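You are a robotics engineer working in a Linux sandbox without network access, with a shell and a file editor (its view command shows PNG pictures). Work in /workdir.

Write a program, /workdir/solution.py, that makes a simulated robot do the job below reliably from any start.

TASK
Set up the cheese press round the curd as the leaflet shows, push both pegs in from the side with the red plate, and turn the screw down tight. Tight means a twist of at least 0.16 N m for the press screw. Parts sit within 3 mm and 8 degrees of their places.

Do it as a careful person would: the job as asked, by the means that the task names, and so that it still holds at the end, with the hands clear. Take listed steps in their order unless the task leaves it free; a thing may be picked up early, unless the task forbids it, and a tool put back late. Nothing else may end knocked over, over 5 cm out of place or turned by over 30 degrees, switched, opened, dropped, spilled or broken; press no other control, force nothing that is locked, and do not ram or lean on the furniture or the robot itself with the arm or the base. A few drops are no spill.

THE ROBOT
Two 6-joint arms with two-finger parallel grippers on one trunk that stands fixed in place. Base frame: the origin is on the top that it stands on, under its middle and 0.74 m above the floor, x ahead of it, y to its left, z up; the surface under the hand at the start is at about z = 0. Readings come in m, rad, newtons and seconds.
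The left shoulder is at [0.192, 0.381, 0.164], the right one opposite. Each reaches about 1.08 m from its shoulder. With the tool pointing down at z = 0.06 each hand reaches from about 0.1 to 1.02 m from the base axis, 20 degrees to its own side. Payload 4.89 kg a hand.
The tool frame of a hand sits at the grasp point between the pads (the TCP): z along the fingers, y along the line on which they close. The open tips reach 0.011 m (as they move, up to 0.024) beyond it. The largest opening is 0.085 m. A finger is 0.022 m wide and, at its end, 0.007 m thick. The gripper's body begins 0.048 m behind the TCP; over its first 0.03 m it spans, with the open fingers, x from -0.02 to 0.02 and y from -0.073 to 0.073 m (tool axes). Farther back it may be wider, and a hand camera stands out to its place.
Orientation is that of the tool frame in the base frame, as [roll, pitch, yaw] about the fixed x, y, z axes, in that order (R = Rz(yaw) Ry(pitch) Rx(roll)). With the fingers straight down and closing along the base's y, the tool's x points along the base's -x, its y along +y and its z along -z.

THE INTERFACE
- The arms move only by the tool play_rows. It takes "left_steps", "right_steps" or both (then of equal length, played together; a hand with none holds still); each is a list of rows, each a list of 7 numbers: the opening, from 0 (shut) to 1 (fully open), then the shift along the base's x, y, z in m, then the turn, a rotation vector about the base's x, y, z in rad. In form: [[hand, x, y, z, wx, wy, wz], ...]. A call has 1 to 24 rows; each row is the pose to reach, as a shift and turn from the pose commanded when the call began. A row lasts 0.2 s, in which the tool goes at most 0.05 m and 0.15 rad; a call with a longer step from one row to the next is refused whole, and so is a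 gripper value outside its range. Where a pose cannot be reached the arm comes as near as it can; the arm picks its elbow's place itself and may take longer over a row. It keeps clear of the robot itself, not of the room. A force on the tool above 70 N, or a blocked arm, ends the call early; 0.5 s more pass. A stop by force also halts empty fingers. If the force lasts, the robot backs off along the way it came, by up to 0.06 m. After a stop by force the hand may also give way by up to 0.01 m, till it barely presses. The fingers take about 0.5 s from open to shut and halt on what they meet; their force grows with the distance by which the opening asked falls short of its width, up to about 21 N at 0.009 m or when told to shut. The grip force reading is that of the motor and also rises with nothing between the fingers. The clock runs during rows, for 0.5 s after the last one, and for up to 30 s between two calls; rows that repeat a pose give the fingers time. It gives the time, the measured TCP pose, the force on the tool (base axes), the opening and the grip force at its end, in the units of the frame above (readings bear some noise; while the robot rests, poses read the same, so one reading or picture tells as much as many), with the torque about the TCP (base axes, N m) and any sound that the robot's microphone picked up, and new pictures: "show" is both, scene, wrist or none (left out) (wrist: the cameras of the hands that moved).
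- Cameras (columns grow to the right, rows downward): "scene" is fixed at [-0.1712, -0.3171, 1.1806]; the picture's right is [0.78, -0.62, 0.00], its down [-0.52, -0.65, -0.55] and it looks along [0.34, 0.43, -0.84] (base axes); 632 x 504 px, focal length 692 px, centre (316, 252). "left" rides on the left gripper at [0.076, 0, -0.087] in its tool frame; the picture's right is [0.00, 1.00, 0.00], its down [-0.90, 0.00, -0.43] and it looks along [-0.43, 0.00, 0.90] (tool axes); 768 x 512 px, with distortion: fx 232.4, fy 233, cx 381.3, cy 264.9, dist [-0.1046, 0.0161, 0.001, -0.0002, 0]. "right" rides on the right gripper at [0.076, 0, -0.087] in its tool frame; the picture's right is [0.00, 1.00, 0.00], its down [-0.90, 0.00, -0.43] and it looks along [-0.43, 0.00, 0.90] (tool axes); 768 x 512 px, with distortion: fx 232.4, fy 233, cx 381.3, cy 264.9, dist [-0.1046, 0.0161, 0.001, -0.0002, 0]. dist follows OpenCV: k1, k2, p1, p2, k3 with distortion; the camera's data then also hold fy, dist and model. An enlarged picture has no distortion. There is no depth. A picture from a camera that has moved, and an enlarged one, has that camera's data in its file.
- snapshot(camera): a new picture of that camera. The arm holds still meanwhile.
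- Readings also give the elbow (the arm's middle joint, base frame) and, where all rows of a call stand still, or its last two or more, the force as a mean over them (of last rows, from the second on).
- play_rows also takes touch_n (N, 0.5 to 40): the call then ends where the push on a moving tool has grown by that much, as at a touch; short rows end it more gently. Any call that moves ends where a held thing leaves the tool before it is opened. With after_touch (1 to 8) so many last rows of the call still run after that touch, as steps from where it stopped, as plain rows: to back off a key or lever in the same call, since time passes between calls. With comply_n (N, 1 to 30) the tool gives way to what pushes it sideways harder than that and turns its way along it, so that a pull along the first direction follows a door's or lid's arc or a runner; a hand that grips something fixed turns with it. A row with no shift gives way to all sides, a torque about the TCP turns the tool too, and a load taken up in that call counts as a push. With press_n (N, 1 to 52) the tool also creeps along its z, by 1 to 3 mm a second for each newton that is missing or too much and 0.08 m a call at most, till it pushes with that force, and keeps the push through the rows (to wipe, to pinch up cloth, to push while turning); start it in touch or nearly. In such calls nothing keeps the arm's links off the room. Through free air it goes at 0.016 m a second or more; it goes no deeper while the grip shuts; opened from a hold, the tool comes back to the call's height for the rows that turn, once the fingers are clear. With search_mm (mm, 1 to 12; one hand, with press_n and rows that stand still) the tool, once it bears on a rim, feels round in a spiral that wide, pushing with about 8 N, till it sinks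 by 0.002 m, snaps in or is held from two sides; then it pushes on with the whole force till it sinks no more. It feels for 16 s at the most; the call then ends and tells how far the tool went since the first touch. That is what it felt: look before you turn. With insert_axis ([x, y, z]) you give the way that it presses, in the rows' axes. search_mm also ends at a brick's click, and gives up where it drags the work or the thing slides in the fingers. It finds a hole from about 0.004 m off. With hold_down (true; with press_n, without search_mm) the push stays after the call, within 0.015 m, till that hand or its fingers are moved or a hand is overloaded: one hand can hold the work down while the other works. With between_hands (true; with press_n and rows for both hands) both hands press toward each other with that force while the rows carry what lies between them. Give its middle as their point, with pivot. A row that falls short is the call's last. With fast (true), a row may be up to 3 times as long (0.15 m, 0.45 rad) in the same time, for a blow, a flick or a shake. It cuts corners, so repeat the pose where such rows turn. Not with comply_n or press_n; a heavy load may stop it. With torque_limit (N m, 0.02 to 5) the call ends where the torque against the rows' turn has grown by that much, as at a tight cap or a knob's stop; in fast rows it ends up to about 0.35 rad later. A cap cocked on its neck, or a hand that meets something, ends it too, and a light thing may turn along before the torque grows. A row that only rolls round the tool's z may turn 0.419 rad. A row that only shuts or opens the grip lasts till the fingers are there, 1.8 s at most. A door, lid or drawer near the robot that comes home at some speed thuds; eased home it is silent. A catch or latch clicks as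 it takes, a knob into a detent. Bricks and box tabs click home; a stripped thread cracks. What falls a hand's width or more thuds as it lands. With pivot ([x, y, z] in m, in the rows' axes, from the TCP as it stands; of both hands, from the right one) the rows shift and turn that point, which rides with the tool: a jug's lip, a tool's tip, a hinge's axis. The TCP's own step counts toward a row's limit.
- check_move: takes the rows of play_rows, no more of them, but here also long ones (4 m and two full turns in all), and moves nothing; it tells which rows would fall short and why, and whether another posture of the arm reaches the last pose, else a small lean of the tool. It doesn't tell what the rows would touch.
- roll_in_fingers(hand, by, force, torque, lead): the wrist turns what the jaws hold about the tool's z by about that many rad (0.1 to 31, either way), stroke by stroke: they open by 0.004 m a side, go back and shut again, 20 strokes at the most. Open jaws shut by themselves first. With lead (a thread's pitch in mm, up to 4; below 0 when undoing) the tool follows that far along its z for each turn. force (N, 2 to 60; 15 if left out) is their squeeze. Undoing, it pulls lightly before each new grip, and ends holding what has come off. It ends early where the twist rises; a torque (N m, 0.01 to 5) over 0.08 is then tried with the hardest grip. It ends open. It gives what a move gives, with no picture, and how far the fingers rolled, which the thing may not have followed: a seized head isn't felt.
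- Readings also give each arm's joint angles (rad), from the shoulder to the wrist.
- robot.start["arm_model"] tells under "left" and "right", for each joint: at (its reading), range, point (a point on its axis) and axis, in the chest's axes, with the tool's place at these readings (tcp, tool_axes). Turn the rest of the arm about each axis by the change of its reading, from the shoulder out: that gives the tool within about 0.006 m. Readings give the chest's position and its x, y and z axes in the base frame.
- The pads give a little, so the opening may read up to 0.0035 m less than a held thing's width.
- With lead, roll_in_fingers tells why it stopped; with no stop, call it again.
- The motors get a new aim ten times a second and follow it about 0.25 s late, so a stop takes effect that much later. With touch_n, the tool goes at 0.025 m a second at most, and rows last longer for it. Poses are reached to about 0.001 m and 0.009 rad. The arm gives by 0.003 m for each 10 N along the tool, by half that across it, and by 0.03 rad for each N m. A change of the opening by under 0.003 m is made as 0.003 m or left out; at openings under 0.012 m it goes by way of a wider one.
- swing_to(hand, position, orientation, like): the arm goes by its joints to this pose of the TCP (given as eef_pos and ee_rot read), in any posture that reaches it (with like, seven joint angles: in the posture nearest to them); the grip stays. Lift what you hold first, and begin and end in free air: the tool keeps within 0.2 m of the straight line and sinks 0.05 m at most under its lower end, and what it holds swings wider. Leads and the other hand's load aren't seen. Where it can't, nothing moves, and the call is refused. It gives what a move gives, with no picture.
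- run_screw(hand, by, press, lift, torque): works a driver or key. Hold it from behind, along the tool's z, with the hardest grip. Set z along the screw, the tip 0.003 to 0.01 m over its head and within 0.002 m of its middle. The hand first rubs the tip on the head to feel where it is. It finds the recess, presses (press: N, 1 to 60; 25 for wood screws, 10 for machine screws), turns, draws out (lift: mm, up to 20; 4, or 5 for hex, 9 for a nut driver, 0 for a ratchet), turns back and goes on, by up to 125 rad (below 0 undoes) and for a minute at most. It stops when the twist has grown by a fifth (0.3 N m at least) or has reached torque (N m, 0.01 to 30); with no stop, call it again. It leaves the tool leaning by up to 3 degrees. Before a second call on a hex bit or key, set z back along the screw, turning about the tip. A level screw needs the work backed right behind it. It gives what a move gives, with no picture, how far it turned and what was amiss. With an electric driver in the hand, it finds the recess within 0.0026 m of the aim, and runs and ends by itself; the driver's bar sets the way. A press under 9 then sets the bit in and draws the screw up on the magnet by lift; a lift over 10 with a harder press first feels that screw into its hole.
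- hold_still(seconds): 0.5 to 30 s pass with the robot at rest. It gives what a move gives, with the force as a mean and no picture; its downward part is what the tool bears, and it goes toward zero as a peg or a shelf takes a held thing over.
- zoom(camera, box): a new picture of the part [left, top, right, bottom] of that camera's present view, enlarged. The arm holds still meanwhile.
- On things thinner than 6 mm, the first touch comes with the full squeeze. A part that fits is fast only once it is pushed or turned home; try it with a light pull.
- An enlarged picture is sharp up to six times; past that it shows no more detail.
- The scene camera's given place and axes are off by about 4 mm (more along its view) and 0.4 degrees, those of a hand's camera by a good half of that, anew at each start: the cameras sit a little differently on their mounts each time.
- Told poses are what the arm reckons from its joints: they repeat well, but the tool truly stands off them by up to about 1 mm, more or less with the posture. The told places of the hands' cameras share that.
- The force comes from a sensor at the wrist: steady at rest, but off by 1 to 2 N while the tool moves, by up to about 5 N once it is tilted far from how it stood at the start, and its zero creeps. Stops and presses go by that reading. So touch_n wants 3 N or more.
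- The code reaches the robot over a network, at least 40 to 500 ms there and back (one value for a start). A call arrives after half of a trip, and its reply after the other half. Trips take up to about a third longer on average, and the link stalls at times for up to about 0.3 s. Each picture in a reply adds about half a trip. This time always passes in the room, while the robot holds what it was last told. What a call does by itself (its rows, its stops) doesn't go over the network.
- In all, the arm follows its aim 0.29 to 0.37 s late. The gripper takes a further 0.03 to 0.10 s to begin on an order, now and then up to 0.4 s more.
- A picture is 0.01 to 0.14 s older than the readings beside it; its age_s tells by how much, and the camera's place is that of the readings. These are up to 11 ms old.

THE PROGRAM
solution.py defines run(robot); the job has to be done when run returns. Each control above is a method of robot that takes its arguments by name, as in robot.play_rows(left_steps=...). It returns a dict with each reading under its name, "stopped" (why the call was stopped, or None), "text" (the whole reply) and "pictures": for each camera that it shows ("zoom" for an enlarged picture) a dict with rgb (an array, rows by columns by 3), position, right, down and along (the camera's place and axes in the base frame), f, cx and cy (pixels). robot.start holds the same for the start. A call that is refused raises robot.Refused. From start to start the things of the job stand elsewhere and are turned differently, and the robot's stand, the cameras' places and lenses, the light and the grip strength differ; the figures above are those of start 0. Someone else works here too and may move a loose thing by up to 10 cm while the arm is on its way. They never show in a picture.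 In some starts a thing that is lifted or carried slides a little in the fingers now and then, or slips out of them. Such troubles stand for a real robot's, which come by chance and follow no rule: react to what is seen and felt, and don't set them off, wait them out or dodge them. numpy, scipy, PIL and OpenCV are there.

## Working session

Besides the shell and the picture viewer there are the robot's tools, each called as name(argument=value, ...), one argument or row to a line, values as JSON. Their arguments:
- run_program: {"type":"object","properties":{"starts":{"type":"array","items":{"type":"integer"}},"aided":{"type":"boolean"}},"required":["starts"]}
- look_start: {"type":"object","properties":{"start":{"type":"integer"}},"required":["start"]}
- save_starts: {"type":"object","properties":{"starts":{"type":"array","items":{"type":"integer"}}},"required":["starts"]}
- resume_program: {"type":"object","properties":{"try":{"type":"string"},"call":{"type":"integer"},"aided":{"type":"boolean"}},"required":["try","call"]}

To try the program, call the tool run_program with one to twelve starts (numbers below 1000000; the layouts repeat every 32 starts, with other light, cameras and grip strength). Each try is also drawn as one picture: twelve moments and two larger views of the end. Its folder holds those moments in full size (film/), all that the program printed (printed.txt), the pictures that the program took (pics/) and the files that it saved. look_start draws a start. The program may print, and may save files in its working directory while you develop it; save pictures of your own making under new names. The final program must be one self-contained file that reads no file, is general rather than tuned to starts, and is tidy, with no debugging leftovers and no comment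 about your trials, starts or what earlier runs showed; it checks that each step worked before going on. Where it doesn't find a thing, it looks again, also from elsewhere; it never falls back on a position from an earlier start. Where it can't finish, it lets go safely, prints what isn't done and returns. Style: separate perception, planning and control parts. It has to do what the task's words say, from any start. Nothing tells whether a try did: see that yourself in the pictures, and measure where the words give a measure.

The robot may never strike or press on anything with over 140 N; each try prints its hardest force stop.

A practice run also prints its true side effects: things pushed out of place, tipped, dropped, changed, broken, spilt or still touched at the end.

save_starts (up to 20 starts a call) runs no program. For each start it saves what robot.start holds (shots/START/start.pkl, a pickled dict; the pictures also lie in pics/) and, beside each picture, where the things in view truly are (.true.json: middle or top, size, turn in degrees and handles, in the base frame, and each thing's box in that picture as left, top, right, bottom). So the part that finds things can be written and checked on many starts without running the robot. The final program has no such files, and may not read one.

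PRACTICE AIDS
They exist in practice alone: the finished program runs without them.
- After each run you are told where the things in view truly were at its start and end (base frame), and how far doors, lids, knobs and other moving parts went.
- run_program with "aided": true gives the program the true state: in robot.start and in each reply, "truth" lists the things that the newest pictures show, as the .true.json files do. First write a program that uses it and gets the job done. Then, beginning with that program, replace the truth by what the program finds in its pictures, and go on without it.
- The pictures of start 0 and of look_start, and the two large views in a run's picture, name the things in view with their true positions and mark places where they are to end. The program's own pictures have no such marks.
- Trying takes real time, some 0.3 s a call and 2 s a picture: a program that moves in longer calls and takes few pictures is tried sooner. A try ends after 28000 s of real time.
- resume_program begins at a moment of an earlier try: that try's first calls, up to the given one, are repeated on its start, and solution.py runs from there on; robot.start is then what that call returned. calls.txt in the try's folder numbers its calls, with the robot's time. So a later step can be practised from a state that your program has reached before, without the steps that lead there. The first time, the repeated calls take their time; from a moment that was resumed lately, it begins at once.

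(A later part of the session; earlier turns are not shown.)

```bash
cd /workdir; cat src/40_scene.py src/55_places.py
```

```text
# ======================================================================================
# Perception: what is known of the table
# ======================================================================================

OPEN_PADS = Body([Block((-0.011, 0.04255, -0.027), (0.011, 0.04915, 0.0104), place=turn(Z, a)) for a in (0, np.pi)],
                 spacing=1.5 * MM)


class Thing:
    """A thing of a known kind. T is its pose, or None while it is in a hand or its whereabouts are unknown.

    A part that sits in the press is `fitted`; `side` then tells the two posts and the two pegs apart."""

    def __init__(self, kind):
        self.kind, self.body = kind, BODIES[kind]
        self.T, self.held, self.fitted, self.side = None, False, False, 0

    @property
    def middle(self):
        return apply(self.T, self.body.middle)

    @property
    def corners(self):
        return corners_of(self.body, self.T)


class Scene:
    """The kit's parts, the other known things, and a map of whatever else stands on the table.

    The map draws things some millimetres too large; `trim` of that is taken off when a part can't be had otherwise."""

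    LOW, HIGH, CELL = np.array([-0.1, -0.95, 0.0]), np.array([0.7, 0.9, 0.4]), 0.005

    # The wall beyond the table, the table's length, and the edge of the open door as seen from the table's left end.
    WALL, LENGTH, DOOR = 0.715, 1.92, frame((-0.06, 0.1, 0), Z, (0.369, 0.929, 0))

    def __init__(self, bases):
        self.parts = [Thing(kind) for kind in KIT]
        self.bystanders = [Thing(kind) for kind in BYSTANDERS]
        self.base = self.parts[0]
        self.bases, self.stand = bases, stand_capsules(bases)
        self.left_edge = 0.45
        self.heights = self.clutter = None
        self.trim = 0.0

    def known(self, ignore=()):
        return [thing for thing in self.parts + self.bystanders if thing.T is not None and thing not in ignore]

    def scenery(self, ignore=()):
        return [(thing.body, thing.T) for thing in self.known(ignore)]

    def of_kind(self, *kinds):
        return [thing for thing in self.parts + self.bystanders if thing.kind in kinds]

    def missing(self):
        return [part for part in self.parts if part.T is None and not part.held]

    def loose(self):
        return [part for part in self.parts[1:] if part.T is not None and not part.fitted]

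    def fitted(self, kind, side=0):
        return next((part for part in self.parts if part.fitted and part.kind == kind and part.side == side), None)

    def press(self):
        return [self.base] + [part for part in self.parts if part.fitted]

    def move_press(self, T):
        """Puts the base at a new pose, together with all that sits on it."""
        change = T @ inverse(self.base.T)
        for part in self.press():
            part.T = change @ part.T

    def distance_to_room(self, points):
        """How far points are from the walls, the curtain at the table's right end, and the door and its handle at its left."""
        x, y, z = points.T
        along, behind, _ = apply(inverse(shift(self.left_edge * Y) @ self.DOOR), points).T
        right = y - self.left_edge + self.LENGTH
        curtain, door = beyond(x + 0.08, right - 0.17), beyond(-along - 0.025, -behind - 0.01)
        return np.min([self.WALL - x, right, curtain, door, beyond(0.03 - along, -behind - 0.075, z - 0.3)], 0)

    def distance(self, points, within, ignore=()):
        """How far points are from all things and from the room; a lower bound beyond `within`."""
        flat = points.reshape(-1, 3)
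        within = np.broadcast_to(within, points.shape[:-1]).ravel()
        free = self.distance_to_room(flat)
        low = np.flatnonzero(flat[:, 2] < 0.29 + within)
        if self.clutter is not None:
            cells = (flat[low] - self.LOW) / self.CELL
            free[low] = np.minimum(free[low], ndimage.map_coordinates(self.clutter, cells.T, order=1, mode="nearest") + self.trim)
        for thing in self.known(ignore):
            offset = flat[low] - thing.middle
            near = low[np.einsum("ij,ij->i", offset, offset) < (thing.body.radius + within[low]) ** 2]
            if len(near):
                free[near] = np.minimum(free[near], thing.body.depth(apply(inverse(thing.T), flat[near]), within[near]))
        return free.reshape(points.shape[:-1])

    # ---- finding things anew

    def bears(self, sighting):
        """Whether a thing so seen would be within the room and lie on the table or against something."""
        points = apply(sighting.T, skin_of(sighting.kind)[0])
        flat = points[:, 2].min() < 5 * MM and not leans(sighting.kind, sighting.T)
        return self.distance_to_room(points).min() > -0.015 and (flat or self.distance(points, 0.02).min() < 8 * MM)

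    def lowered(self, kind, T):
        """The pose at which a thing, lowered from some way over the pose T, meets the table or another thing."""
        heights = np.arange(0.09, -0.06, -2 * MM)
        points = apply(T, skin_of(kind)[0][::3]) + heights[:, None, None] * Z
        blocked = np.minimum(self.distance(points, 2 * MM), points[..., 2]).min(1) < -MM
        return shift(heights[max(np.argmax(np.append(blocked, True)) - 1, 0)] * Z) @ T

    def find_at(self, thing, poses, views):
        """Looks for a missing thing at and about some poses, where its colours may not set it off from its neighbours."""
        kind, scenery = thing.kind, self.scenery()
        near = nearest_views(views, kind, poses[0], scenery, 4)
        if len(near) > 1:
            sightings = [settle(kind, T, near, scenery, give=30) for T in poses]
            best = best_of([Sighting(kind, None)] + [s for s in sightings if s.score > DOUBTFUL and self.bears(s)
                                                     and all(overlap(s, other) < 0.1 for other in self.known())])
            thing.T = best.T

    def find(self, things, views, least, low=LOW, high=HIGH, propped=None):
        """Looks in the views for those of the things whose whereabouts are unknown."""
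        things = [thing for thing in things if thing.T is None and not thing.held]
        kinds = [thing.kind for thing in things]
        for sighting in find_things(views, kinds, self.known(), low[:2], high[:2], least, propped) if things else ():
            next(thing for thing in things if thing.kind == sighting.kind and thing.T is None).T = sighting.T

    def take_stock(self, views):
        """Finds all things in views of the whole table: first the plainest, which serve to align the cameras."""
        for thing in self.known():
            thing.T = None
        self.find(self.of_kind("base", "hoop", "dish", "drainer", "holder", "saucer"), views, 0.58)
        landmarks = {thing: resting_guess(thing.kind, thing.T) for thing in self.known()}
        if len(landmarks) > 2:
            fit_edges(list(landmarks.values()), views, (), (5 * MM, 2.5 * MM, 1.5 * MM), list({view.camera for view in views}))
        for thing, guess in landmarks.items():
            thing.T = guess.T
        self.find(self.of_kind("leaflet", "beam", "base"), views, 0.55)
        for least in (0.65, 0.52):
            self.find(self.parts + self.bystanders, views, least)
        self.map_rest(views)

    def face_base(self, views):
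        """Turns the base's pose so that the red plate is on its -y side; tells whether the views leave no doubt of that."""
        poses = [self.base.T, self.base.T @ turn(Z, np.pi)]
        red = [red_plate_seen(T, views, self.scenery([self.base])) for T in poses]
        self.base.T = poses[int(np.argmax(red))]
        return max(red) > 0.6 + 4 * min(red)

    def map_rest(self, views):
        """Maps the table's left edge and all that is not among the known things."""
        self.left_edge, heights = map_table(views, self.known(), self.LOW[:2], self.HIGH[:2], self.CELL)
        self.set_clutter(heights, self.known())

    def footprint(self, thing):
        """A mask of the table's cells that a thing covers."""
        covered = np.zeros(np.round((self.HIGH - self.LOW)[:2] / self.CELL).astype(int), np.uint8)
        cells = np.round((apply(thing.T, skin_of(thing.kind)[0]) - self.LOW) / self.CELL).astype(np.int32)
        return cv2.fillConvexPoly(covered, cv2.convexHull(cells[:, [1, 0]].copy()), 1) > 0

    def set_clutter(self, heights, explained):
        """Takes heights over the table's cells as obstacles, except at the things that explain them."""
        covered = np.any([heights < 0] + [self.footprint(thing) for thing in explained], 0)
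        self.heights = np.where(ndimage.binary_dilation(covered, iterations=3), 0, heights)
        levels = np.arange(0, self.HIGH[2], self.CELL, np.float32)
        squared = np.ones((*heights.shape, len(levels)), np.float32)
        for z in levels[levels < self.heights.max()]:
            beside = (ndimage.distance_transform_edt(self.heights <= z) * self.CELL).astype(np.float32)
            np.minimum(squared, beside[..., None] ** 2 + np.maximum(levels - z, 0) ** 2, out=squared)
        self.clutter = np.sqrt(squared) - self.CELL / 2

    # ---- keeping known things up to date

    def refit(self, thing, views, spread=0.01, give=1.0, load=(), least=DOUBTFUL):
        """Fits a thing from its last pose, keeps the result if it is believable, and gives its score."""
        give *= 6 if leans(thing.kind, thing.T) and not thing.fitted else 1
        scenery = self.scenery([thing]) + list(load)

        def tried(poses):
            return [settle(thing.kind, T, views, scenery, spread, give) for T in poses]

        sighting = track(thing.kind, thing.T, views, scenery, spread, give)
        if thing.kind in ("peg", "screw") and thing.fitted:
            sighting = unless_bettered(sighting, tried(thing.T @ shift(k * 0.005 * Z) for k in range(-5, 5) if k))
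        if thing.kind == "screw":
            sighting = unless_bettered(sighting, tried(sighting.T @ tipped(degrees, Z) for degrees in (15, 30, 45)))
        score = max(sighting.score, sighting.support - 0.3)
        if score > least:
            if thing is self.base:
                self.move_press(sighting.T)
            thing.T = sighting.T
        return score

    def relocate(self, thing, views):
        """Looks for a loose thing at and near its last pose; tells whether it was found."""
        scenery, middle = self.scenery([thing]), thing.middle[:2]
        best = best_of([polish(settle(thing.kind, thing.T, views, scenery), views, scenery)]
                       + find_things(views, [thing.kind], self.known([thing]), middle - 0.25, middle + 0.25, DOUBTFUL))
        if best.score > DOUBTFUL:
            thing.T = best.T
        return best.score > DOUBTFUL

    def press_stands(self, views, load=()):
        """Whether the views plainly show the press at its last pose: by its beam if that is on, or else by its base."""
        beam = self.fitted("beam")
        return (beam is not None and self.refit(beam, views, 0.0015, 0.5, load, SURE) > SURE
                or self.refit(self.base, views, 0.003, load=load, least=0.85) > 0.85)

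    def relocate_press(self, views, load=()):
        """Looks for the base, with all that sits on it, at and near its last pose; tells whether it was found."""
        last, others = self.base.T, self.known(self.press())
        riders = [(part.body, inverse(last) @ part.T) for part in self.press()[1:]]
        layers = Layers(views, [unexplained(view, others) for view in views], last[:2, 3] - 0.3, last[:2, 3] + 0.3)

        def fit(T, *spreads):
            for spread in spreads:
                scenery = self.scenery(self.press()) + list(load) + [(body, T @ rider) for body, rider in riders]
                sighting = track("base", T, views, scenery, spread)
                T = sighting.T
            return sighting

        starts = [T if T[:3, 0] @ last[:3, 0] > 0 else T @ turn(Z, np.pi)
                  for _, T, *_ in candidates(layers, "base", rests_of("base")[0], 4)]
        best = unless_bettered(fit(last, 0.003), [fit(T, 0.01, 0.003) for T in [last] + starts])
        if best.score > DOUBTFUL:
            self.move_press(best.T)
        return best.score > DOUBTFUL

    def calibrate(self, camera, carrier, views):
        """Fits a camera's mount to views of the base and of the open pads; tells whether the result is sound."""
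        before = camera.correction
        base = resting_guess("base", self.base.T)
        pads = Guess(OPEN_PADS, np.eye(4), [0.4 * MM, 0.1 * MM, 0.5 * MM, 0.002, 0.002, 0.002], np.eye(4), carrier)
        fit_edges([base, pads], views, self.scenery([self.base]), (6 * MM, 3 * MM, 1.5 * MM, MM, 0.6 * MM), [camera])
        if base.support < SURE:
            camera.correction = before
            return False
        self.move_press(base.T)
        camera.calibrated = True
        return True

    def review(self, views, low=LOW, high=HIGH):
        """Brings up to date what fresh views show of a region: things may have been moved, knocked or dropped."""
        exact = [view for view in views if view.camera.calibrated] or views

        def showing(thing, among):
            near = nearest_views(among, thing.kind, thing.T, self.scenery([thing]), 4)
            return near if len(near) > 1 and np.all((thing.middle > low) & (thing.middle < high)) else []

        def colours_agree(thing, near, least):
            return colour_match(thing.kind, thing.T, near, self.scenery([thing])) > least

        near = showing(self.base, exact)
        if near and not self.press_stands(near):
            self.relocate_press(exact)
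        for part in self.press()[:0:-1]:
            near = showing(part, exact)
            if not near or part.kind in ("drainer", "curd", "follower") and part is not self.press()[-1]:
                continue
            if part.kind in ("beam", "peg", "screw"):
                self.refit(part, near, 0.002, 3 if part.kind == "screw" else 0.5)
            if not colours_agree(part, near, 0.25) and track(part.kind, part.T, near, self.scenery([part]), MM).support < 0.45:
                part.T, part.fitted = None, False
        doubted = {}
        for thing in self.known(self.press()):
            near = showing(thing, views)
            if near and self.refit(thing, near) < 0.6:
                doubted[thing] = thing.T if colours_agree(thing, near, 0.5) else None
                thing.T = None
        for least, propped in ((0.65, None), (0.6, self.bears), (0.52, None)):
            self.find(self.missing() + [thing for thing in doubted if thing in self.bystanders], views, least, low, high, propped)
        for thing, T in doubted.items():
            if thing.T is None and T is not None and all(overlap(Sighting(thing.kind, T), o) < 0.1 for o in self.known()):
                thing.T = T
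        if self.heights is not None:
            self.set_clutter(self.heights, [thing for thing in self.known() if np.mean(self.heights[self.footprint(thing)] > 0) > 0.5])
# ======================================================================================
# Planning: where the parts belong
# ======================================================================================

Place = namedtuple("Place", "T way entry side")
Place.__doc__ = "A part's goal pose, and the way it moves into it and from how far; `side` is None for a spot on the table."

Fit = namedtuple("Fit", "entry play slack pushes")
Fit.__doc__ = """How a part goes in: its travel (mm), the room for opening the fingers (mm), how far short of home it
may be let go (mm), and the pushes to try on it (N)."""

FITS = {"dish": Fit(10, 3.7, 2, (4,)), "drainer": Fit(10, 1.7, 2, (4, 7)), "curd": Fit(18, 4, 3, ()),
        "hoop": Fit(41, 4, 2, (4, 7)), "follower": Fit(21, 4, 2.5, (4,)), "block": Fit(17, 4, 2.5, (4, 7)),
        "post": Fit(29, 8, 2, (4, 9, 16)), "beam": Fit(53, 6, 2, (4, 8, 14)), "peg": Fit(42, 4, 22, (5,)),
        "screw": Fit(50, 4, 24, (4, 8))}

# For each part on the press's axis: the part that centres it, and its height over that part in millimetres.
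STACK = {"dish": ("base", 36), "drainer": ("dish", 3.8), "curd": ("drainer", 5), "hoop": ("drainer", 5),
         "follower": ("hoop", 36), "block": ("follower", 21.3), "screw": ("beam", -16.3)}


def supports_of(scene, kind, side):
    """The parts besides the base that settle where a part has to go."""
    if kind == "peg":
        return [scene.fitted("post", side), scene.fitted("beam")]
    return [] if kind in ("dish", "post", "beam") else [scene.fitted(STACK[kind][0])]


def place_of(scene, kind, side=0):
    """Where a part belongs in the press as it stands."""
    base, supports, way = scene.base.T, supports_of(scene, kind, side), -Z
    if kind == "post":
        T = base @ shift(side * POST_SPAN, 0, BASE_TOP - POST_FOOT)
    elif kind == "beam":
        T = base @ shift((BASE_TOP - POST_FOOT + POST_SHOULDER) * Z)
    elif kind == "peg":
        post, beam = supports
        hole, way = apply(post.T, POST_HOLE * Z), unit(beam.T[:3, 1] * [1, 1, 0])
        to_beam_side = (apply(beam.T, [side * POST_SPAN, -BEAM_SIDE, 0]) - hole) @ way
        T = frame(hole + (to_beam_side + PEG_SHAFT) * way, -way, base[:3, 0])
    else:
        T = frame(apply(supports[0].T if supports else base, STACK[kind][1] * MM * Z), Z, base[:3, 0])
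    return Place(T, way, FITS[kind].entry * MM, side)


def turned_like(place, kind, T):
    """A place in which the part is turned as much like the pose T as its symmetry allows."""
    P = max(place.T @ symmetries(kind), key=lambda P: np.sum(P[:3, :3] * T[:3, :3]))
    return place._replace(T=P if kind in FOLDS else frame(P[:3, 3], P[:3, 2], T[:3, 0]))


def open_places(scene, kind):
    return [place_of(scene, kind, side) for side in ((-1, 1) if KIT.count(kind) > 1 else (0,)) if not scene.fitted(kind, side)]


def next_kind(scene):
    """The kind of part that the leaflet calls for next, or None once all are in."""
    return next((kind for kind in KIT[1:] if not all(part.fitted for part in scene.of_kind(kind))), None)


def misfit(kind, T, place):
    """How a part at the pose T stands off a place: short of home along the way in, across that way, and in angle."""
    middle = BODIES[kind].middle
    offset = apply(place.T, middle) - apply(T, middle)
    short = offset @ place.way
    axes = (2, 0) if kind in FOLDS else (2,)
    angle = max(angle_between(T[:3, a] * (np.sign(T[:3, a] @ place.T[:3, a]) if a == 0 or kind in REVERSIBLE else 1),
                              place.T[:3, a]) for a in axes)
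    return short, np.linalg.norm(offset - short * place.way), angle


def seat(scene, part):
    """Books a part as fitted if it sits in one of its open places; tells whether it does."""
    kind = part.kind
    for place in open_places(scene, kind):
        short, across, angle = misfit(kind, part.T, place)
        if (-(0.014 if kind == "screw" else 6 * MM) < short < (FITS[kind].slack + 0.5) * MM
                and across < (1.6 * MM if kind in ("dish", "curd") else 2.5 * MM) and angle < np.radians(6)):
            if kind not in ("peg", "screw"):
                aside = (part.middle - apply(place.T, part.body.middle)) * [1, 1, 0]
                part.T = shift(aside * (kind in STACK)) @ place.T
            part.fitted, part.side = True, place.side
            return True
    return False


def landings(scene, kind, place):
    """Poses in which a part may come to rest when it slips out over its place: more or less in, askew, or toppled."""
    middle, lean = apply(place.T, BODIES[kind].middle), 0.012 / BODIES[kind].radius
    sides = [apply(turn(Z, k * np.pi / 3), X) for k in range(6)]
    askew = [shift(far * side) @ turn_about(middle, tilt * np.cross(side, Z)) @ place.T
             for side, far, tilt in itertools.product(sides, (0.006, 0.014), (-lean, 0, lean))]
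    toppled = [shift(*(middle + aside)[:2], middle[2] - 0.02) @ turn(Z, yaw) @ rest for rest in rests_of(kind)[1:] * (kind in STACK)
               for aside in [0 * X] + [0.02 * side for side in sides] for yaw in np.arange(6 if abs(rest[2, 2]) < 0.99 else 1) * 1.1]
    return ([shift(-back * place.way) @ place.T for back in np.arange(0, place.entry, 0.008)]
            + [scene.lowered(kind, T) for T in (askew + toppled) * (kind != "peg")])


def table_poses(kind):
    """The poses in which a part may be let go on the table; from a tilted one, follower and beam sink upright."""
    rests = rests_of(kind)
    if kind in ("follower", "beam"):
        return [rests[0], set_down(kind, tipped(42)), rests[1]]
    return rests[1:2] if kind in ("peg", "screw") else rests


def table_places(scene, thing, near):
    """Places on the bare table where a thing could be set down, the roomiest and nearest first."""
    spots = np.array(list(itertools.product(np.arange(0.1, 0.52, 0.02), np.arange(-0.5, scene.left_edge - 0.08, 0.02), [0.01])))
    room = np.min([scene.distance(spots, 0.25, [thing])] + [capsule.depth(spots) - 0.03 for capsule in scene.stand], 0)
    merit = np.minimum(room, thing.body.radius + 0.06) - 0.1 * np.linalg.norm(spots - near * [1, 1, 0], axis=1)
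    merit -= np.maximum(0.29 - np.min([np.linalg.norm((spots - base)[:, :2], axis=1) for base in scene.bases], 0), 0)
    for _ in range(6):
        spot = spots[np.argmax(merit)]
        merit[np.linalg.norm(spots - spot, axis=1) < 0.09] = -1
        for rest in table_poses(thing.kind):
            for yaw in np.arange(1 if abs(rest[2, 2]) > 0.99 and thing.kind not in FOLDS else 8) * 3 * np.pi / 4:
                T = shift(*spot[:2], 0) @ turn(Z, yaw) @ rest
                if scene.distance(apply(T, skin_of(thing.kind)[0][::5]), 0.03, [thing]).min() > 0.015:
                    yield Place(T, -Z, 0.008, None)
```

```bash
cd /workdir; cat src/80_skills.py src/90_main.py
```

```text
# ======================================================================================
# Control: handling the parts
# ======================================================================================

CURD_GAP, KNOB_GAP = 0.051, 0.066

# Twists of the press screw in N m: where it begins to bear, and what it is tightened to.
SNUG, TIGHT = 0.08, 0.26


def carrying_speed(arm):
    return 0.4 if arm.load.thing.kind == "curd" else 0.7


def observe(arm, thing):
    """Looks at a loose thing from where the hand is, and for it if it isn't where it was."""
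    scene, views = arm.rig.scene, [arm.look(thing.corners, 0.012)]
    if scene.refit(thing, views, least=SURE) < SURE and not scene.relocate(thing, views + [arm.look()]):
        where, thing.T = thing.middle, None
        raise Trouble(f"the {thing.kind} is not where it was seen", where)


def close_in(arm, thing, tool):
    """Brings the open fingers round a thing, looking at it on the way; tells whether it lay as planned."""
    hold = inverse(grasp_frame(thing)) @ tool
    arm.move_to(tool @ shift(0, 0, -STANDOFF))
    observe(arm, thing)
    if not close_to(grasp_frame(thing) @ hold, tool, 4 * MM, 0.07):
        return False
    arm.go(grasp_frame(thing) @ hold @ shift(0, 0, -0.035), 0.4)
    observe(arm, thing)
    if not close_to(grasp_frame(thing) @ hold, tool, 5 * MM, 0.09):
        arm.withdraw()
        return False
    tool = grasp_frame(thing) @ hold
    arm.go(tool @ shift(0, 0, -0.028), 0.3)
    touched = arm.go(tool, 0.08, touch_n=5)
    if distance(arm.tool, tool) > 2.5 * MM:
        raise (Trouble(f"the fingers met something beside the {thing.kind}", thing.middle) if touched
               else OutOfReach(f"the {arm.name} arm stopped short of the {thing.kind}"))
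    return True


def approach(arm, thing, grasp, tool):
    """Closes in on a thing, from another side if it turns out to lie otherwise."""
    arm.grip(grasp.gap)
    for _ in range(3):
        with arm.heading_for(tool):
            if close_in(arm, thing, tool):
                return
        cost, tool = best_pick(arm, thing, grasp)
        if not np.isfinite(cost):
            break
    raise Trouble(f"the {thing.kind} has to be taken another way")


def take(arm, thing, grasp, tool):
    """Picks a thing up and measures how it sits in the hand."""
    approach(arm, thing, grasp, tool)
    held, where = inverse(arm.tool) @ thing.T, thing.middle
    arm.grip(CURD_GAP if thing.kind == "curd" else 0.0)
    if thing.kind != "curd" and not -(8 if thing.kind == "screw" else 4) * MM < arm.gap - grasp.width < 3 * MM:
        arm.grip(grasp.gap)
        raise Trouble(f"the fingers did not shut on the {thing.kind} as they should", where)
    if thing.kind == "post" and abs(arm.gap - grasp.width) > 1.1 * MM:
        held = held @ tipped(90, Z)
    arm.load, arm.first_hold = Load(thing, held), held
    thing.T, thing.held = None, True
    start = arm.aim
    if arm.go(shift(0.014 * Z) @ start, 0.1, touch_n=12):
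        arm.go(start, 0.1, touch_n=12)
        let_go(arm)
        raise Trouble(f"the {thing.kind} is caught on something", where)
    arm.go(shift(LIFT * Z) @ start, 0.4)
    measure_load(arm, [look_at_load(arm)])


def look_at_load(arm):
    return arm.look(apply(arm.tool @ arm.load.T, skin_of(arm.load.thing.kind)[0][::7]), 0.012)


def measure_load(arm, views):
    """Updates how the load sits in the hand, from views taken where the hand is now."""
    thing = arm.load.thing
    holds = [arm.first_hold] + [arm.load.T] * (not close_to(arm.load.T, arm.first_hold, 3 * MM, 0.05))
    sighting = fit_held(thing.kind, [arm.tool @ T for T in holds], arm.tool, arm.gap, views, arm.rig.scene.scenery())
    if max(sighting.score, sighting.support - 0.3) < 0.4:
        raise arm.lost() if thing.kind == "curd" else Trouble(f"the {thing.kind} has shifted in the hand")
    arm.load = Load(thing, inverse(arm.tool) @ sighting.T)


def sight_place(arm, place):
    """Measures the load and the press afresh; gives the place as it then turns out."""
    scene, thing = arm.rig.scene, arm.load.thing
    skin = skin_of(thing.kind)[0][::7]
    points = apply(arm.tool @ arm.load.T, skin)
    leading = points[points @ place.way > (points @ place.way).max() - 0.03]
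    views = [arm.look(np.vstack([leading, leading + (place.T[:3, 3] - (arm.tool @ arm.load.T)[:3, 3]) / 2]), 0.012),
             arm.look(np.vstack([points, scene.base.corners]))] + [look_at_load(arm) for _ in range(thing.kind == "screw")]
    measure_load(arm, views)
    carried = arm.tool @ arm.load.T
    if place.side is not None:
        load = [(thing.body, carried)]
        if not scene.press_stands(views, load) and not scene.relocate_press(views + [arm.look()], load):
            raise Trouble("the base is not where it was seen", scene.base.middle)
        for support in supports_of(scene, thing.kind, place.side):
            scene.refit(support, views, 0.0015, 0.5, load)
        place = place_of(scene, thing.kind, place.side)
    return turned_like(place, thing.kind, carried)


def tool_for(arm, place, back):
    """The tool's pose that holds the load `back` short of its place."""
    return shift(-back * place.way) @ place.T @ inverse(arm.load.T)


def hover(arm, place):
    """Carries the load to just before its place; gives that place as last seen."""
    for _ in range(4):
        cost, place = best_place(arm, arm.load, arm.gap, place)
        if not np.isfinite(cost):
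            break
        with arm.heading_for(tool_for(arm, place, 0)):
            arm.move_to(tool_for(arm, place, place.entry + HOVER), carrying_speed(arm))
        place = sight_place(arm, place)
        if close_to(tool_for(arm, place, place.entry + HOVER), arm.aim, 8 * MM, 0.08):
            return place
    raise Trouble(f"the {arm.load.thing.kind} can't be brought to its place as it is held")


def push_in(arm, place, aside):
    """Moves the load into its place, harder if it sticks; gives how far short of home it ends."""
    kind = arm.load.thing.kind
    arm.go(shift(aside) @ tool_for(arm, place, place.entry - 2 * MM), 0.2)
    if kind == "curd":
        arm.go(tool_for(arm, place, 0.7 * MM), 0.08)
    further = MM if kind == "peg" else 7 * MM
    for force in FITS[kind].pushes if place.side is not None else FITS[kind].pushes[:1]:
        arm.go(shift(aside) @ tool_for(arm, place, -further), 0.05, touch_n=force)
        if misfit(kind, arm.tool @ arm.load.T, place)[0] < 1.5 * MM:
            break
    return misfit(kind, arm.tool @ arm.load.T, place)[0]


def insert(arm, place, attempt):
    """From just before its place, moves the load home; where it won't go, backs out again. Tells whether it is home."""
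    kind, clear = arm.load.thing.kind, arm.aim
    arm.go(tool_for(arm, place, place.entry), 0.3)
    place = sight_place(arm, place)
    if close_to(tool_for(arm, place, place.entry), arm.aim, 4 * MM, 0.05):
        aside = place.T[:3, :3] @ apply(turn(Z, 2.1 * attempt), 0.7 * MM * X) * (attempt > 1)
        if push_in(arm, place, aside) < (FITS[kind].slack * MM if place.side is not None else 0.01):
            return True
    arm.go(shift(((clear - arm.aim)[:3, 3] @ place.way) * place.way) @ arm.aim, 0.1)
    return False


def let_go(arm):
    """Opens the fingers and draws the hand back."""
    thing, held = arm.load
    thing.T, thing.held, arm.load = arm.tool @ held, False, None
    arm.grip(released_gap(thing.kind, CURD_WIDTH if thing.kind == "curd" else arm.gap))
    arm.go(arm.aim @ shift(0, 0, -0.025), 0.15)
    arm.go(arm.aim @ shift(0, 0, 0.025 - STANDOFF), 0.4)


def deliver(arm, place):
    """Takes the load to its place, lets go, and checks by eye how it sits."""
    scene, thing = arm.rig.scene, arm.load.thing
    for attempt in range(5):
        place = hover(arm, place)
        with arm.heading_for(tool_for(arm, place, 0)):
            if insert(arm, place, attempt):
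                break
    else:
        raise Trouble(f"the {thing.kind} would not go into its place", place.T[:3, 3])
    let_go(arm)
    if place.side is None:
        sunk = levelled(thing.kind, thing.T)
        thing.T = shift(-lowest_point(thing.kind, sunk) * Z) @ sunk
        observe(arm, thing)
    elif scene.refit(thing, [arm.look(thing.corners)], 0.003, 1.5) < DOUBTFUL or not seat(scene, thing):
        raise Trouble(f"the {thing.kind} does not seem to sit right", thing.middle)


def set_aside(arm):
    """Puts the load down on a free spot of the table, or else on what lies under it; gives where it then is."""
    thing = arm.load.thing
    for spot in table_places(arm.rig.scene, thing, arm.tool[:3, 3]):
        cost, place = best_place(arm, arm.load, arm.gap, spot)
        if np.isfinite(cost) and arm.travel(tool_for(arm, place, place.entry + HOVER), carrying_speed(arm)):
            break
    height = lowest_point(thing.kind, arm.tool @ arm.load.T)
    with suppress(OutOfReach):
        arm.go(shift((0.7 * MM - height if thing.kind == "curd" else -0.02 - height) * Z) @ arm.aim, 0.08, touch_n=4)
    let_go(arm)
    return thing.middle


def peg_gap(scene, peg):
    return misfit("peg", peg.T, place_of(scene, "peg", peg.side))[0]


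def push_home(rig, peg):
    """Pushes a peg's head up to the beam with the shut fingers."""
    scene = rig.scene
    way = place_of(scene, "peg", peg.side).way
    chosen = best_hand(rig, lambda arm: best_push(arm, peg, way))
    if not chosen:
        raise Trouble("no hand can get behind the peg")
    arm, tool, parking = chosen
    arm.other.park(parking)
    arm.grip(0.0)
    behind = shift(-(peg_gap(scene, peg) + 6 * MM) * way) @ tool
    with arm.heading_for(tool):
        arm.move_to(behind @ shift(0, 0, -0.05))
        arm.go(behind, 0.2)
        arm.go(shift(1.5 * MM * way) @ tool, 0.03, touch_n=4)
    arm.go(behind, 0.2)
    arm.go(behind @ shift(0, 0, -STANDOFF), 0.4)
    peg.T = shift(peg_gap(scene, peg) * way) @ peg.T
    go_to_viewpoint(arm, apply(peg.T, PEG_SHAFT * Z), 0.19, 0.0, 0.0)
    check_peg(arm, peg)


def check_peg(arm, peg):
    scene = arm.rig.scene
    views = [arm.look(peg.corners, 0.025)]
    for thing in supports_of(scene, "peg", peg.side):
        scene.refit(thing, views, 0.002, 0.3)
    if scene.refit(peg, views, 0.003, 0.5) < DOUBTFUL:
        raise Trouble("a peg is not where it was put", peg.middle)


def screw_gap(scene):
    """How far the screw's tip stands over the pressure block."""
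    block = scene.fitted("block")
    return scene.fitted("screw").T[2, 3] - apply(block.T, block.body.high[2] * Z)[2]


def check_screw(arm, screw):
    scene, beam = arm.rig.scene, arm.rig.scene.fitted("beam")
    views = [arm.look(screw.corners), arm.look(beam.corners)]
    if min(scene.refit(beam, views, 0.002, 0.5), scene.refit(screw, views, 0.002, 3)) < DOUBTFUL:
        raise Trouble("the screw is not where it was put", screw.middle)


def wind(arm, screw):
    """Grips the knob and turns it through a stroke; tells whether it came tight.

    The arm overruns a stop by torque, so near the end the knob is turned in small steps, with the twist read after each."""
    def screwed(angle):
        return shift(-angle * SCREW_PITCH / (2 * np.pi) * Z) @ start @ turn(Z, angle)

    start, first_roll, zero = arm.aim, arm.joints[5], arm.reading("moment")[2]
    arm.grip(0.0)
    angle, twist, small_steps = 0.0, 0.0, 4
    for _ in range(120):
        if twist > TIGHT or angle > STROKE - 0.02 or not 0.042 < arm.gap < 0.054:
            break
        if small_steps > 0 or twist > SNUG:
            angles, small_steps = [angle + 0.03] * 3, small_steps - 1
            stopped = arm.play([screwed(a) for a in angles])
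        else:
            angles = np.minimum(np.arange(angle, STROKE, 0.1)[:24] + 0.1, STROKE)
            stopped = arm.play([screwed(a) for a in angles], torque_limit=SNUG)
        angle, twist = angles[-1], arm.reading("moment")[2] - zero
        if stopped:
            angle, small_steps = abs(arm.joints[5] - first_roll), 12
    arm.grip(KNOB_GAP)
    screw.T = screwed(angle) @ inverse(start) @ screw.T
    if twist > TIGHT:
        return True
    if angle < STROKE - 0.02:
        raise Trouble("the fingers could not turn the screw's knob", screw.middle)
    arm.follow([[screwed(angle) @ turn(Z, -back) for back in np.linspace(0, angle, 4)]])
    return False


def tighten(rig):
    """Turns the screw down till it resists with the twist TIGHT."""
    scene, screw = rig.scene, rig.scene.fitted("screw")
    chosen = best_hand(rig, lambda arm: best_knob_grip(arm, screw, KNOB_GAP))
    if not chosen:
        raise Trouble("no hand can get at the screw")
    arm, tool, parking = chosen
    arm.other.park(parking)
    arm.grip(KNOB_GAP)
    arm.move_to(shift(STANDOFF * Z) @ tool)
    check_screw(arm, screw)
    tool = knob_pose(screw, tool)
    arm.go(shift(0.03 * Z) @ tool, 0.3)
    if arm.go(tool, 0.08, touch_n=5):
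        raise Trouble("the fingers met the screw's knob", screw.middle)
    strokes = int((max(screw_gap(scene), 0) + 4 * MM) / (SCREW_PITCH * STROKE / (2 * np.pi))) + 1
    tight = any(wind(arm, screw) for _ in range(strokes))
    arm.go(shift(STANDOFF * Z) @ arm.aim, 0.3)
    check_screw(arm, screw)
    if not tight:
        raise Trouble("the screw did not come tight", screw.middle)
    if screw_gap(scene) > 6 * MM:
        raise Trouble("the screw is stuck above the block", screw.middle)
# ======================================================================================
# The job
# ======================================================================================

# Errors that perception or planning may run into in a state of the table that they were not made for.
UNFORESEEN = (ArithmeticError, AttributeError, LookupError, StopIteration, TypeError, ValueError, cv2.error)


class Job:
    """Works through the leaflet, always doing what the state of the press calls for next."""

    # The setbacks put up with for each part; a pose that the robot would not take counts for a third.
    PATIENCE = 10

    def __init__(self, rig):
        self.rig, self.scene = rig, rig.scene
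        self.transfer, self.failed, self.doubtful = None, [], []
        self.setbacks, self.slips, self.pushes, self.calibrations = Counter(), Counter(), Counter(), Counter()
        self.explored = self.tight = False

    def remaining(self):
        """What is still to be done, in words."""
        todo = [f"the {part.kind} is not fitted" for part in self.scene.parts[1:] if not part.fitted]
        todo += ["a peg is not pushed home" for _ in self.loose_pegs(2.2 * MM)]
        return todo + ["the screw is not tight"] * (not self.tight)

    def loose_pegs(self, gap):
        return [peg for peg in self.scene.of_kind("peg")
                if peg.fitted and all(supports_of(self.scene, "peg", peg.side)) and peg_gap(self.scene, peg) > gap]

    def carry_out(self):
        while self.remaining() or self.doubtful:
            try:
                self.recover()
                self.step()
            except Trouble as trouble:
                self.note(trouble)
            except UNFORESEEN as error:
                self.note(Trouble(f"a step could not be worked out: {error!r}", self.scene.base.middle if self.explored else None))

    def count_setback(self, reason, weight=1.0):
        kind = next_kind(self.scene)
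        self.setbacks[kind] += weight
        if self.setbacks[kind] > self.PATIENCE * max(KIT.count(kind), 1):
            raise Unfinished(reason)

    def note(self, trouble):
        print(f"trouble: {trouble}")
        self.count_setback(str(trouble), 1 / 3 if isinstance(trouble, OutOfReach) else 1)
        if self.transfer:
            slips = self.slips[self.transfer.thing] = self.slips[self.transfer.thing] + isinstance(trouble, Slipped)
            self.failed += [self.transfer] * (slips > 2 or not isinstance(trouble, Slipped))
        self.doubtful += [trouble.where] * (trouble.where is not None and self.explored)

    def recover(self):
        """After a trouble: frees the hands, then looks again where there is doubt."""
        transfer, self.transfer = self.transfer, None
        for arm in self.rig.arms:
            if transfer or self.doubtful:
                arm.withdraw()
            if arm.load and transfer and not self.doubtful and sum(t is transfer for t in self.failed) < 2 and transfer.place.side is not None:
                self.transfer = transfer
                measure_load(arm, [look_at_load(arm)])
                deliver(arm, place_of(self.scene, transfer.thing.kind, transfer.place.side))
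                self.transfer = None
            elif arm.load:
                self.doubtful.append(set_aside(arm))
        while self.doubtful:
            look_again(self.rig, self.doubtful.pop())

    def step(self):
        scene, kind = self.scene, next_kind(self.scene)
        pegs = [peg for peg in self.loose_pegs(2.2 * MM if self.tight else 1.2 * MM) if self.pushes[peg] < 5]
        if any(seat(scene, part) for part in scene.loose() if part.kind == kind):
            return
        if not self.explored:
            explore(self.rig)
            self.explored = True
        elif pegs:
            self.pushes[pegs[0]] += 1
            self.tight = False
            push_home(self.rig, pegs[0])
        elif kind:
            self.fetch(kind)
        elif not self.tight:
            tighten(self.rig)
            self.tight = True
            self.doubtful.append(scene.fitted("beam").middle)
        elif self.remaining():
            raise Unfinished("a peg would not go in further")

    def fetch(self, kind):
        """Makes one transfer towards fitting a part of this kind."""
        for arm in self.rig.arms:
            if not arm.camera.calibrated and self.calibrations[arm] < 2 and arm.can_face(self.scene.base.middle):
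                self.calibrations[arm] += 1
                calibrate(arm)
        if not any(part.kind == kind for part in self.scene.loose()):
            search_table(self.rig, [])
        parts = [part for part in self.scene.loose() if part.kind == kind]
        if not parts:
            raise Unfinished(f"the {kind} was not found")
        for self.scene.trim in (0.0, 5 * MM):
            self.transfer = transfer = plan_step(self.rig, kind, self.failed)
            if transfer:
                break
        else:
            raise Trouble(f"no way was found to take the {kind}", parts[0].middle)
        if transfer.place.side is None:
            self.count_setback(f"moving things about did not help with the {kind}")
        transfer.arm.other.park(transfer.parking)
        take(transfer.arm, transfer.thing, transfer.grasp, transfer.tool)
        deliver(transfer.arm, transfer.place)
        if kind == "peg" and transfer.thing.fitted:
            check_peg(transfer.arm, transfer.thing)
        if kind == "screw" and transfer.thing.fitted:
            self.doubtful.append(self.scene.fitted("beam").middle)
        self.transfer = None

    def leave(self):
        """Puts down whatever is still held and takes both hands clear."""
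        for arm in self.rig.arms:
            with suppress(Trouble, *UNFORESEEN):
                arm.withdraw()
                if arm.load:
                    set_aside(arm)
        for arm in self.rig.arms:
            with suppress(Trouble, *UNFORESEEN):
                arm.park()


def run(robot):
    job = Job(Rig(robot))
    try:
        job.carry_out()
    except (Trouble, Unfinished) as reason:
        print(f"giving up: {reason}")
    job.leave()
    print("not done: " + "; ".join(job.remaining()) if job.remaining() else "the press is set up, pegged and tight")
```

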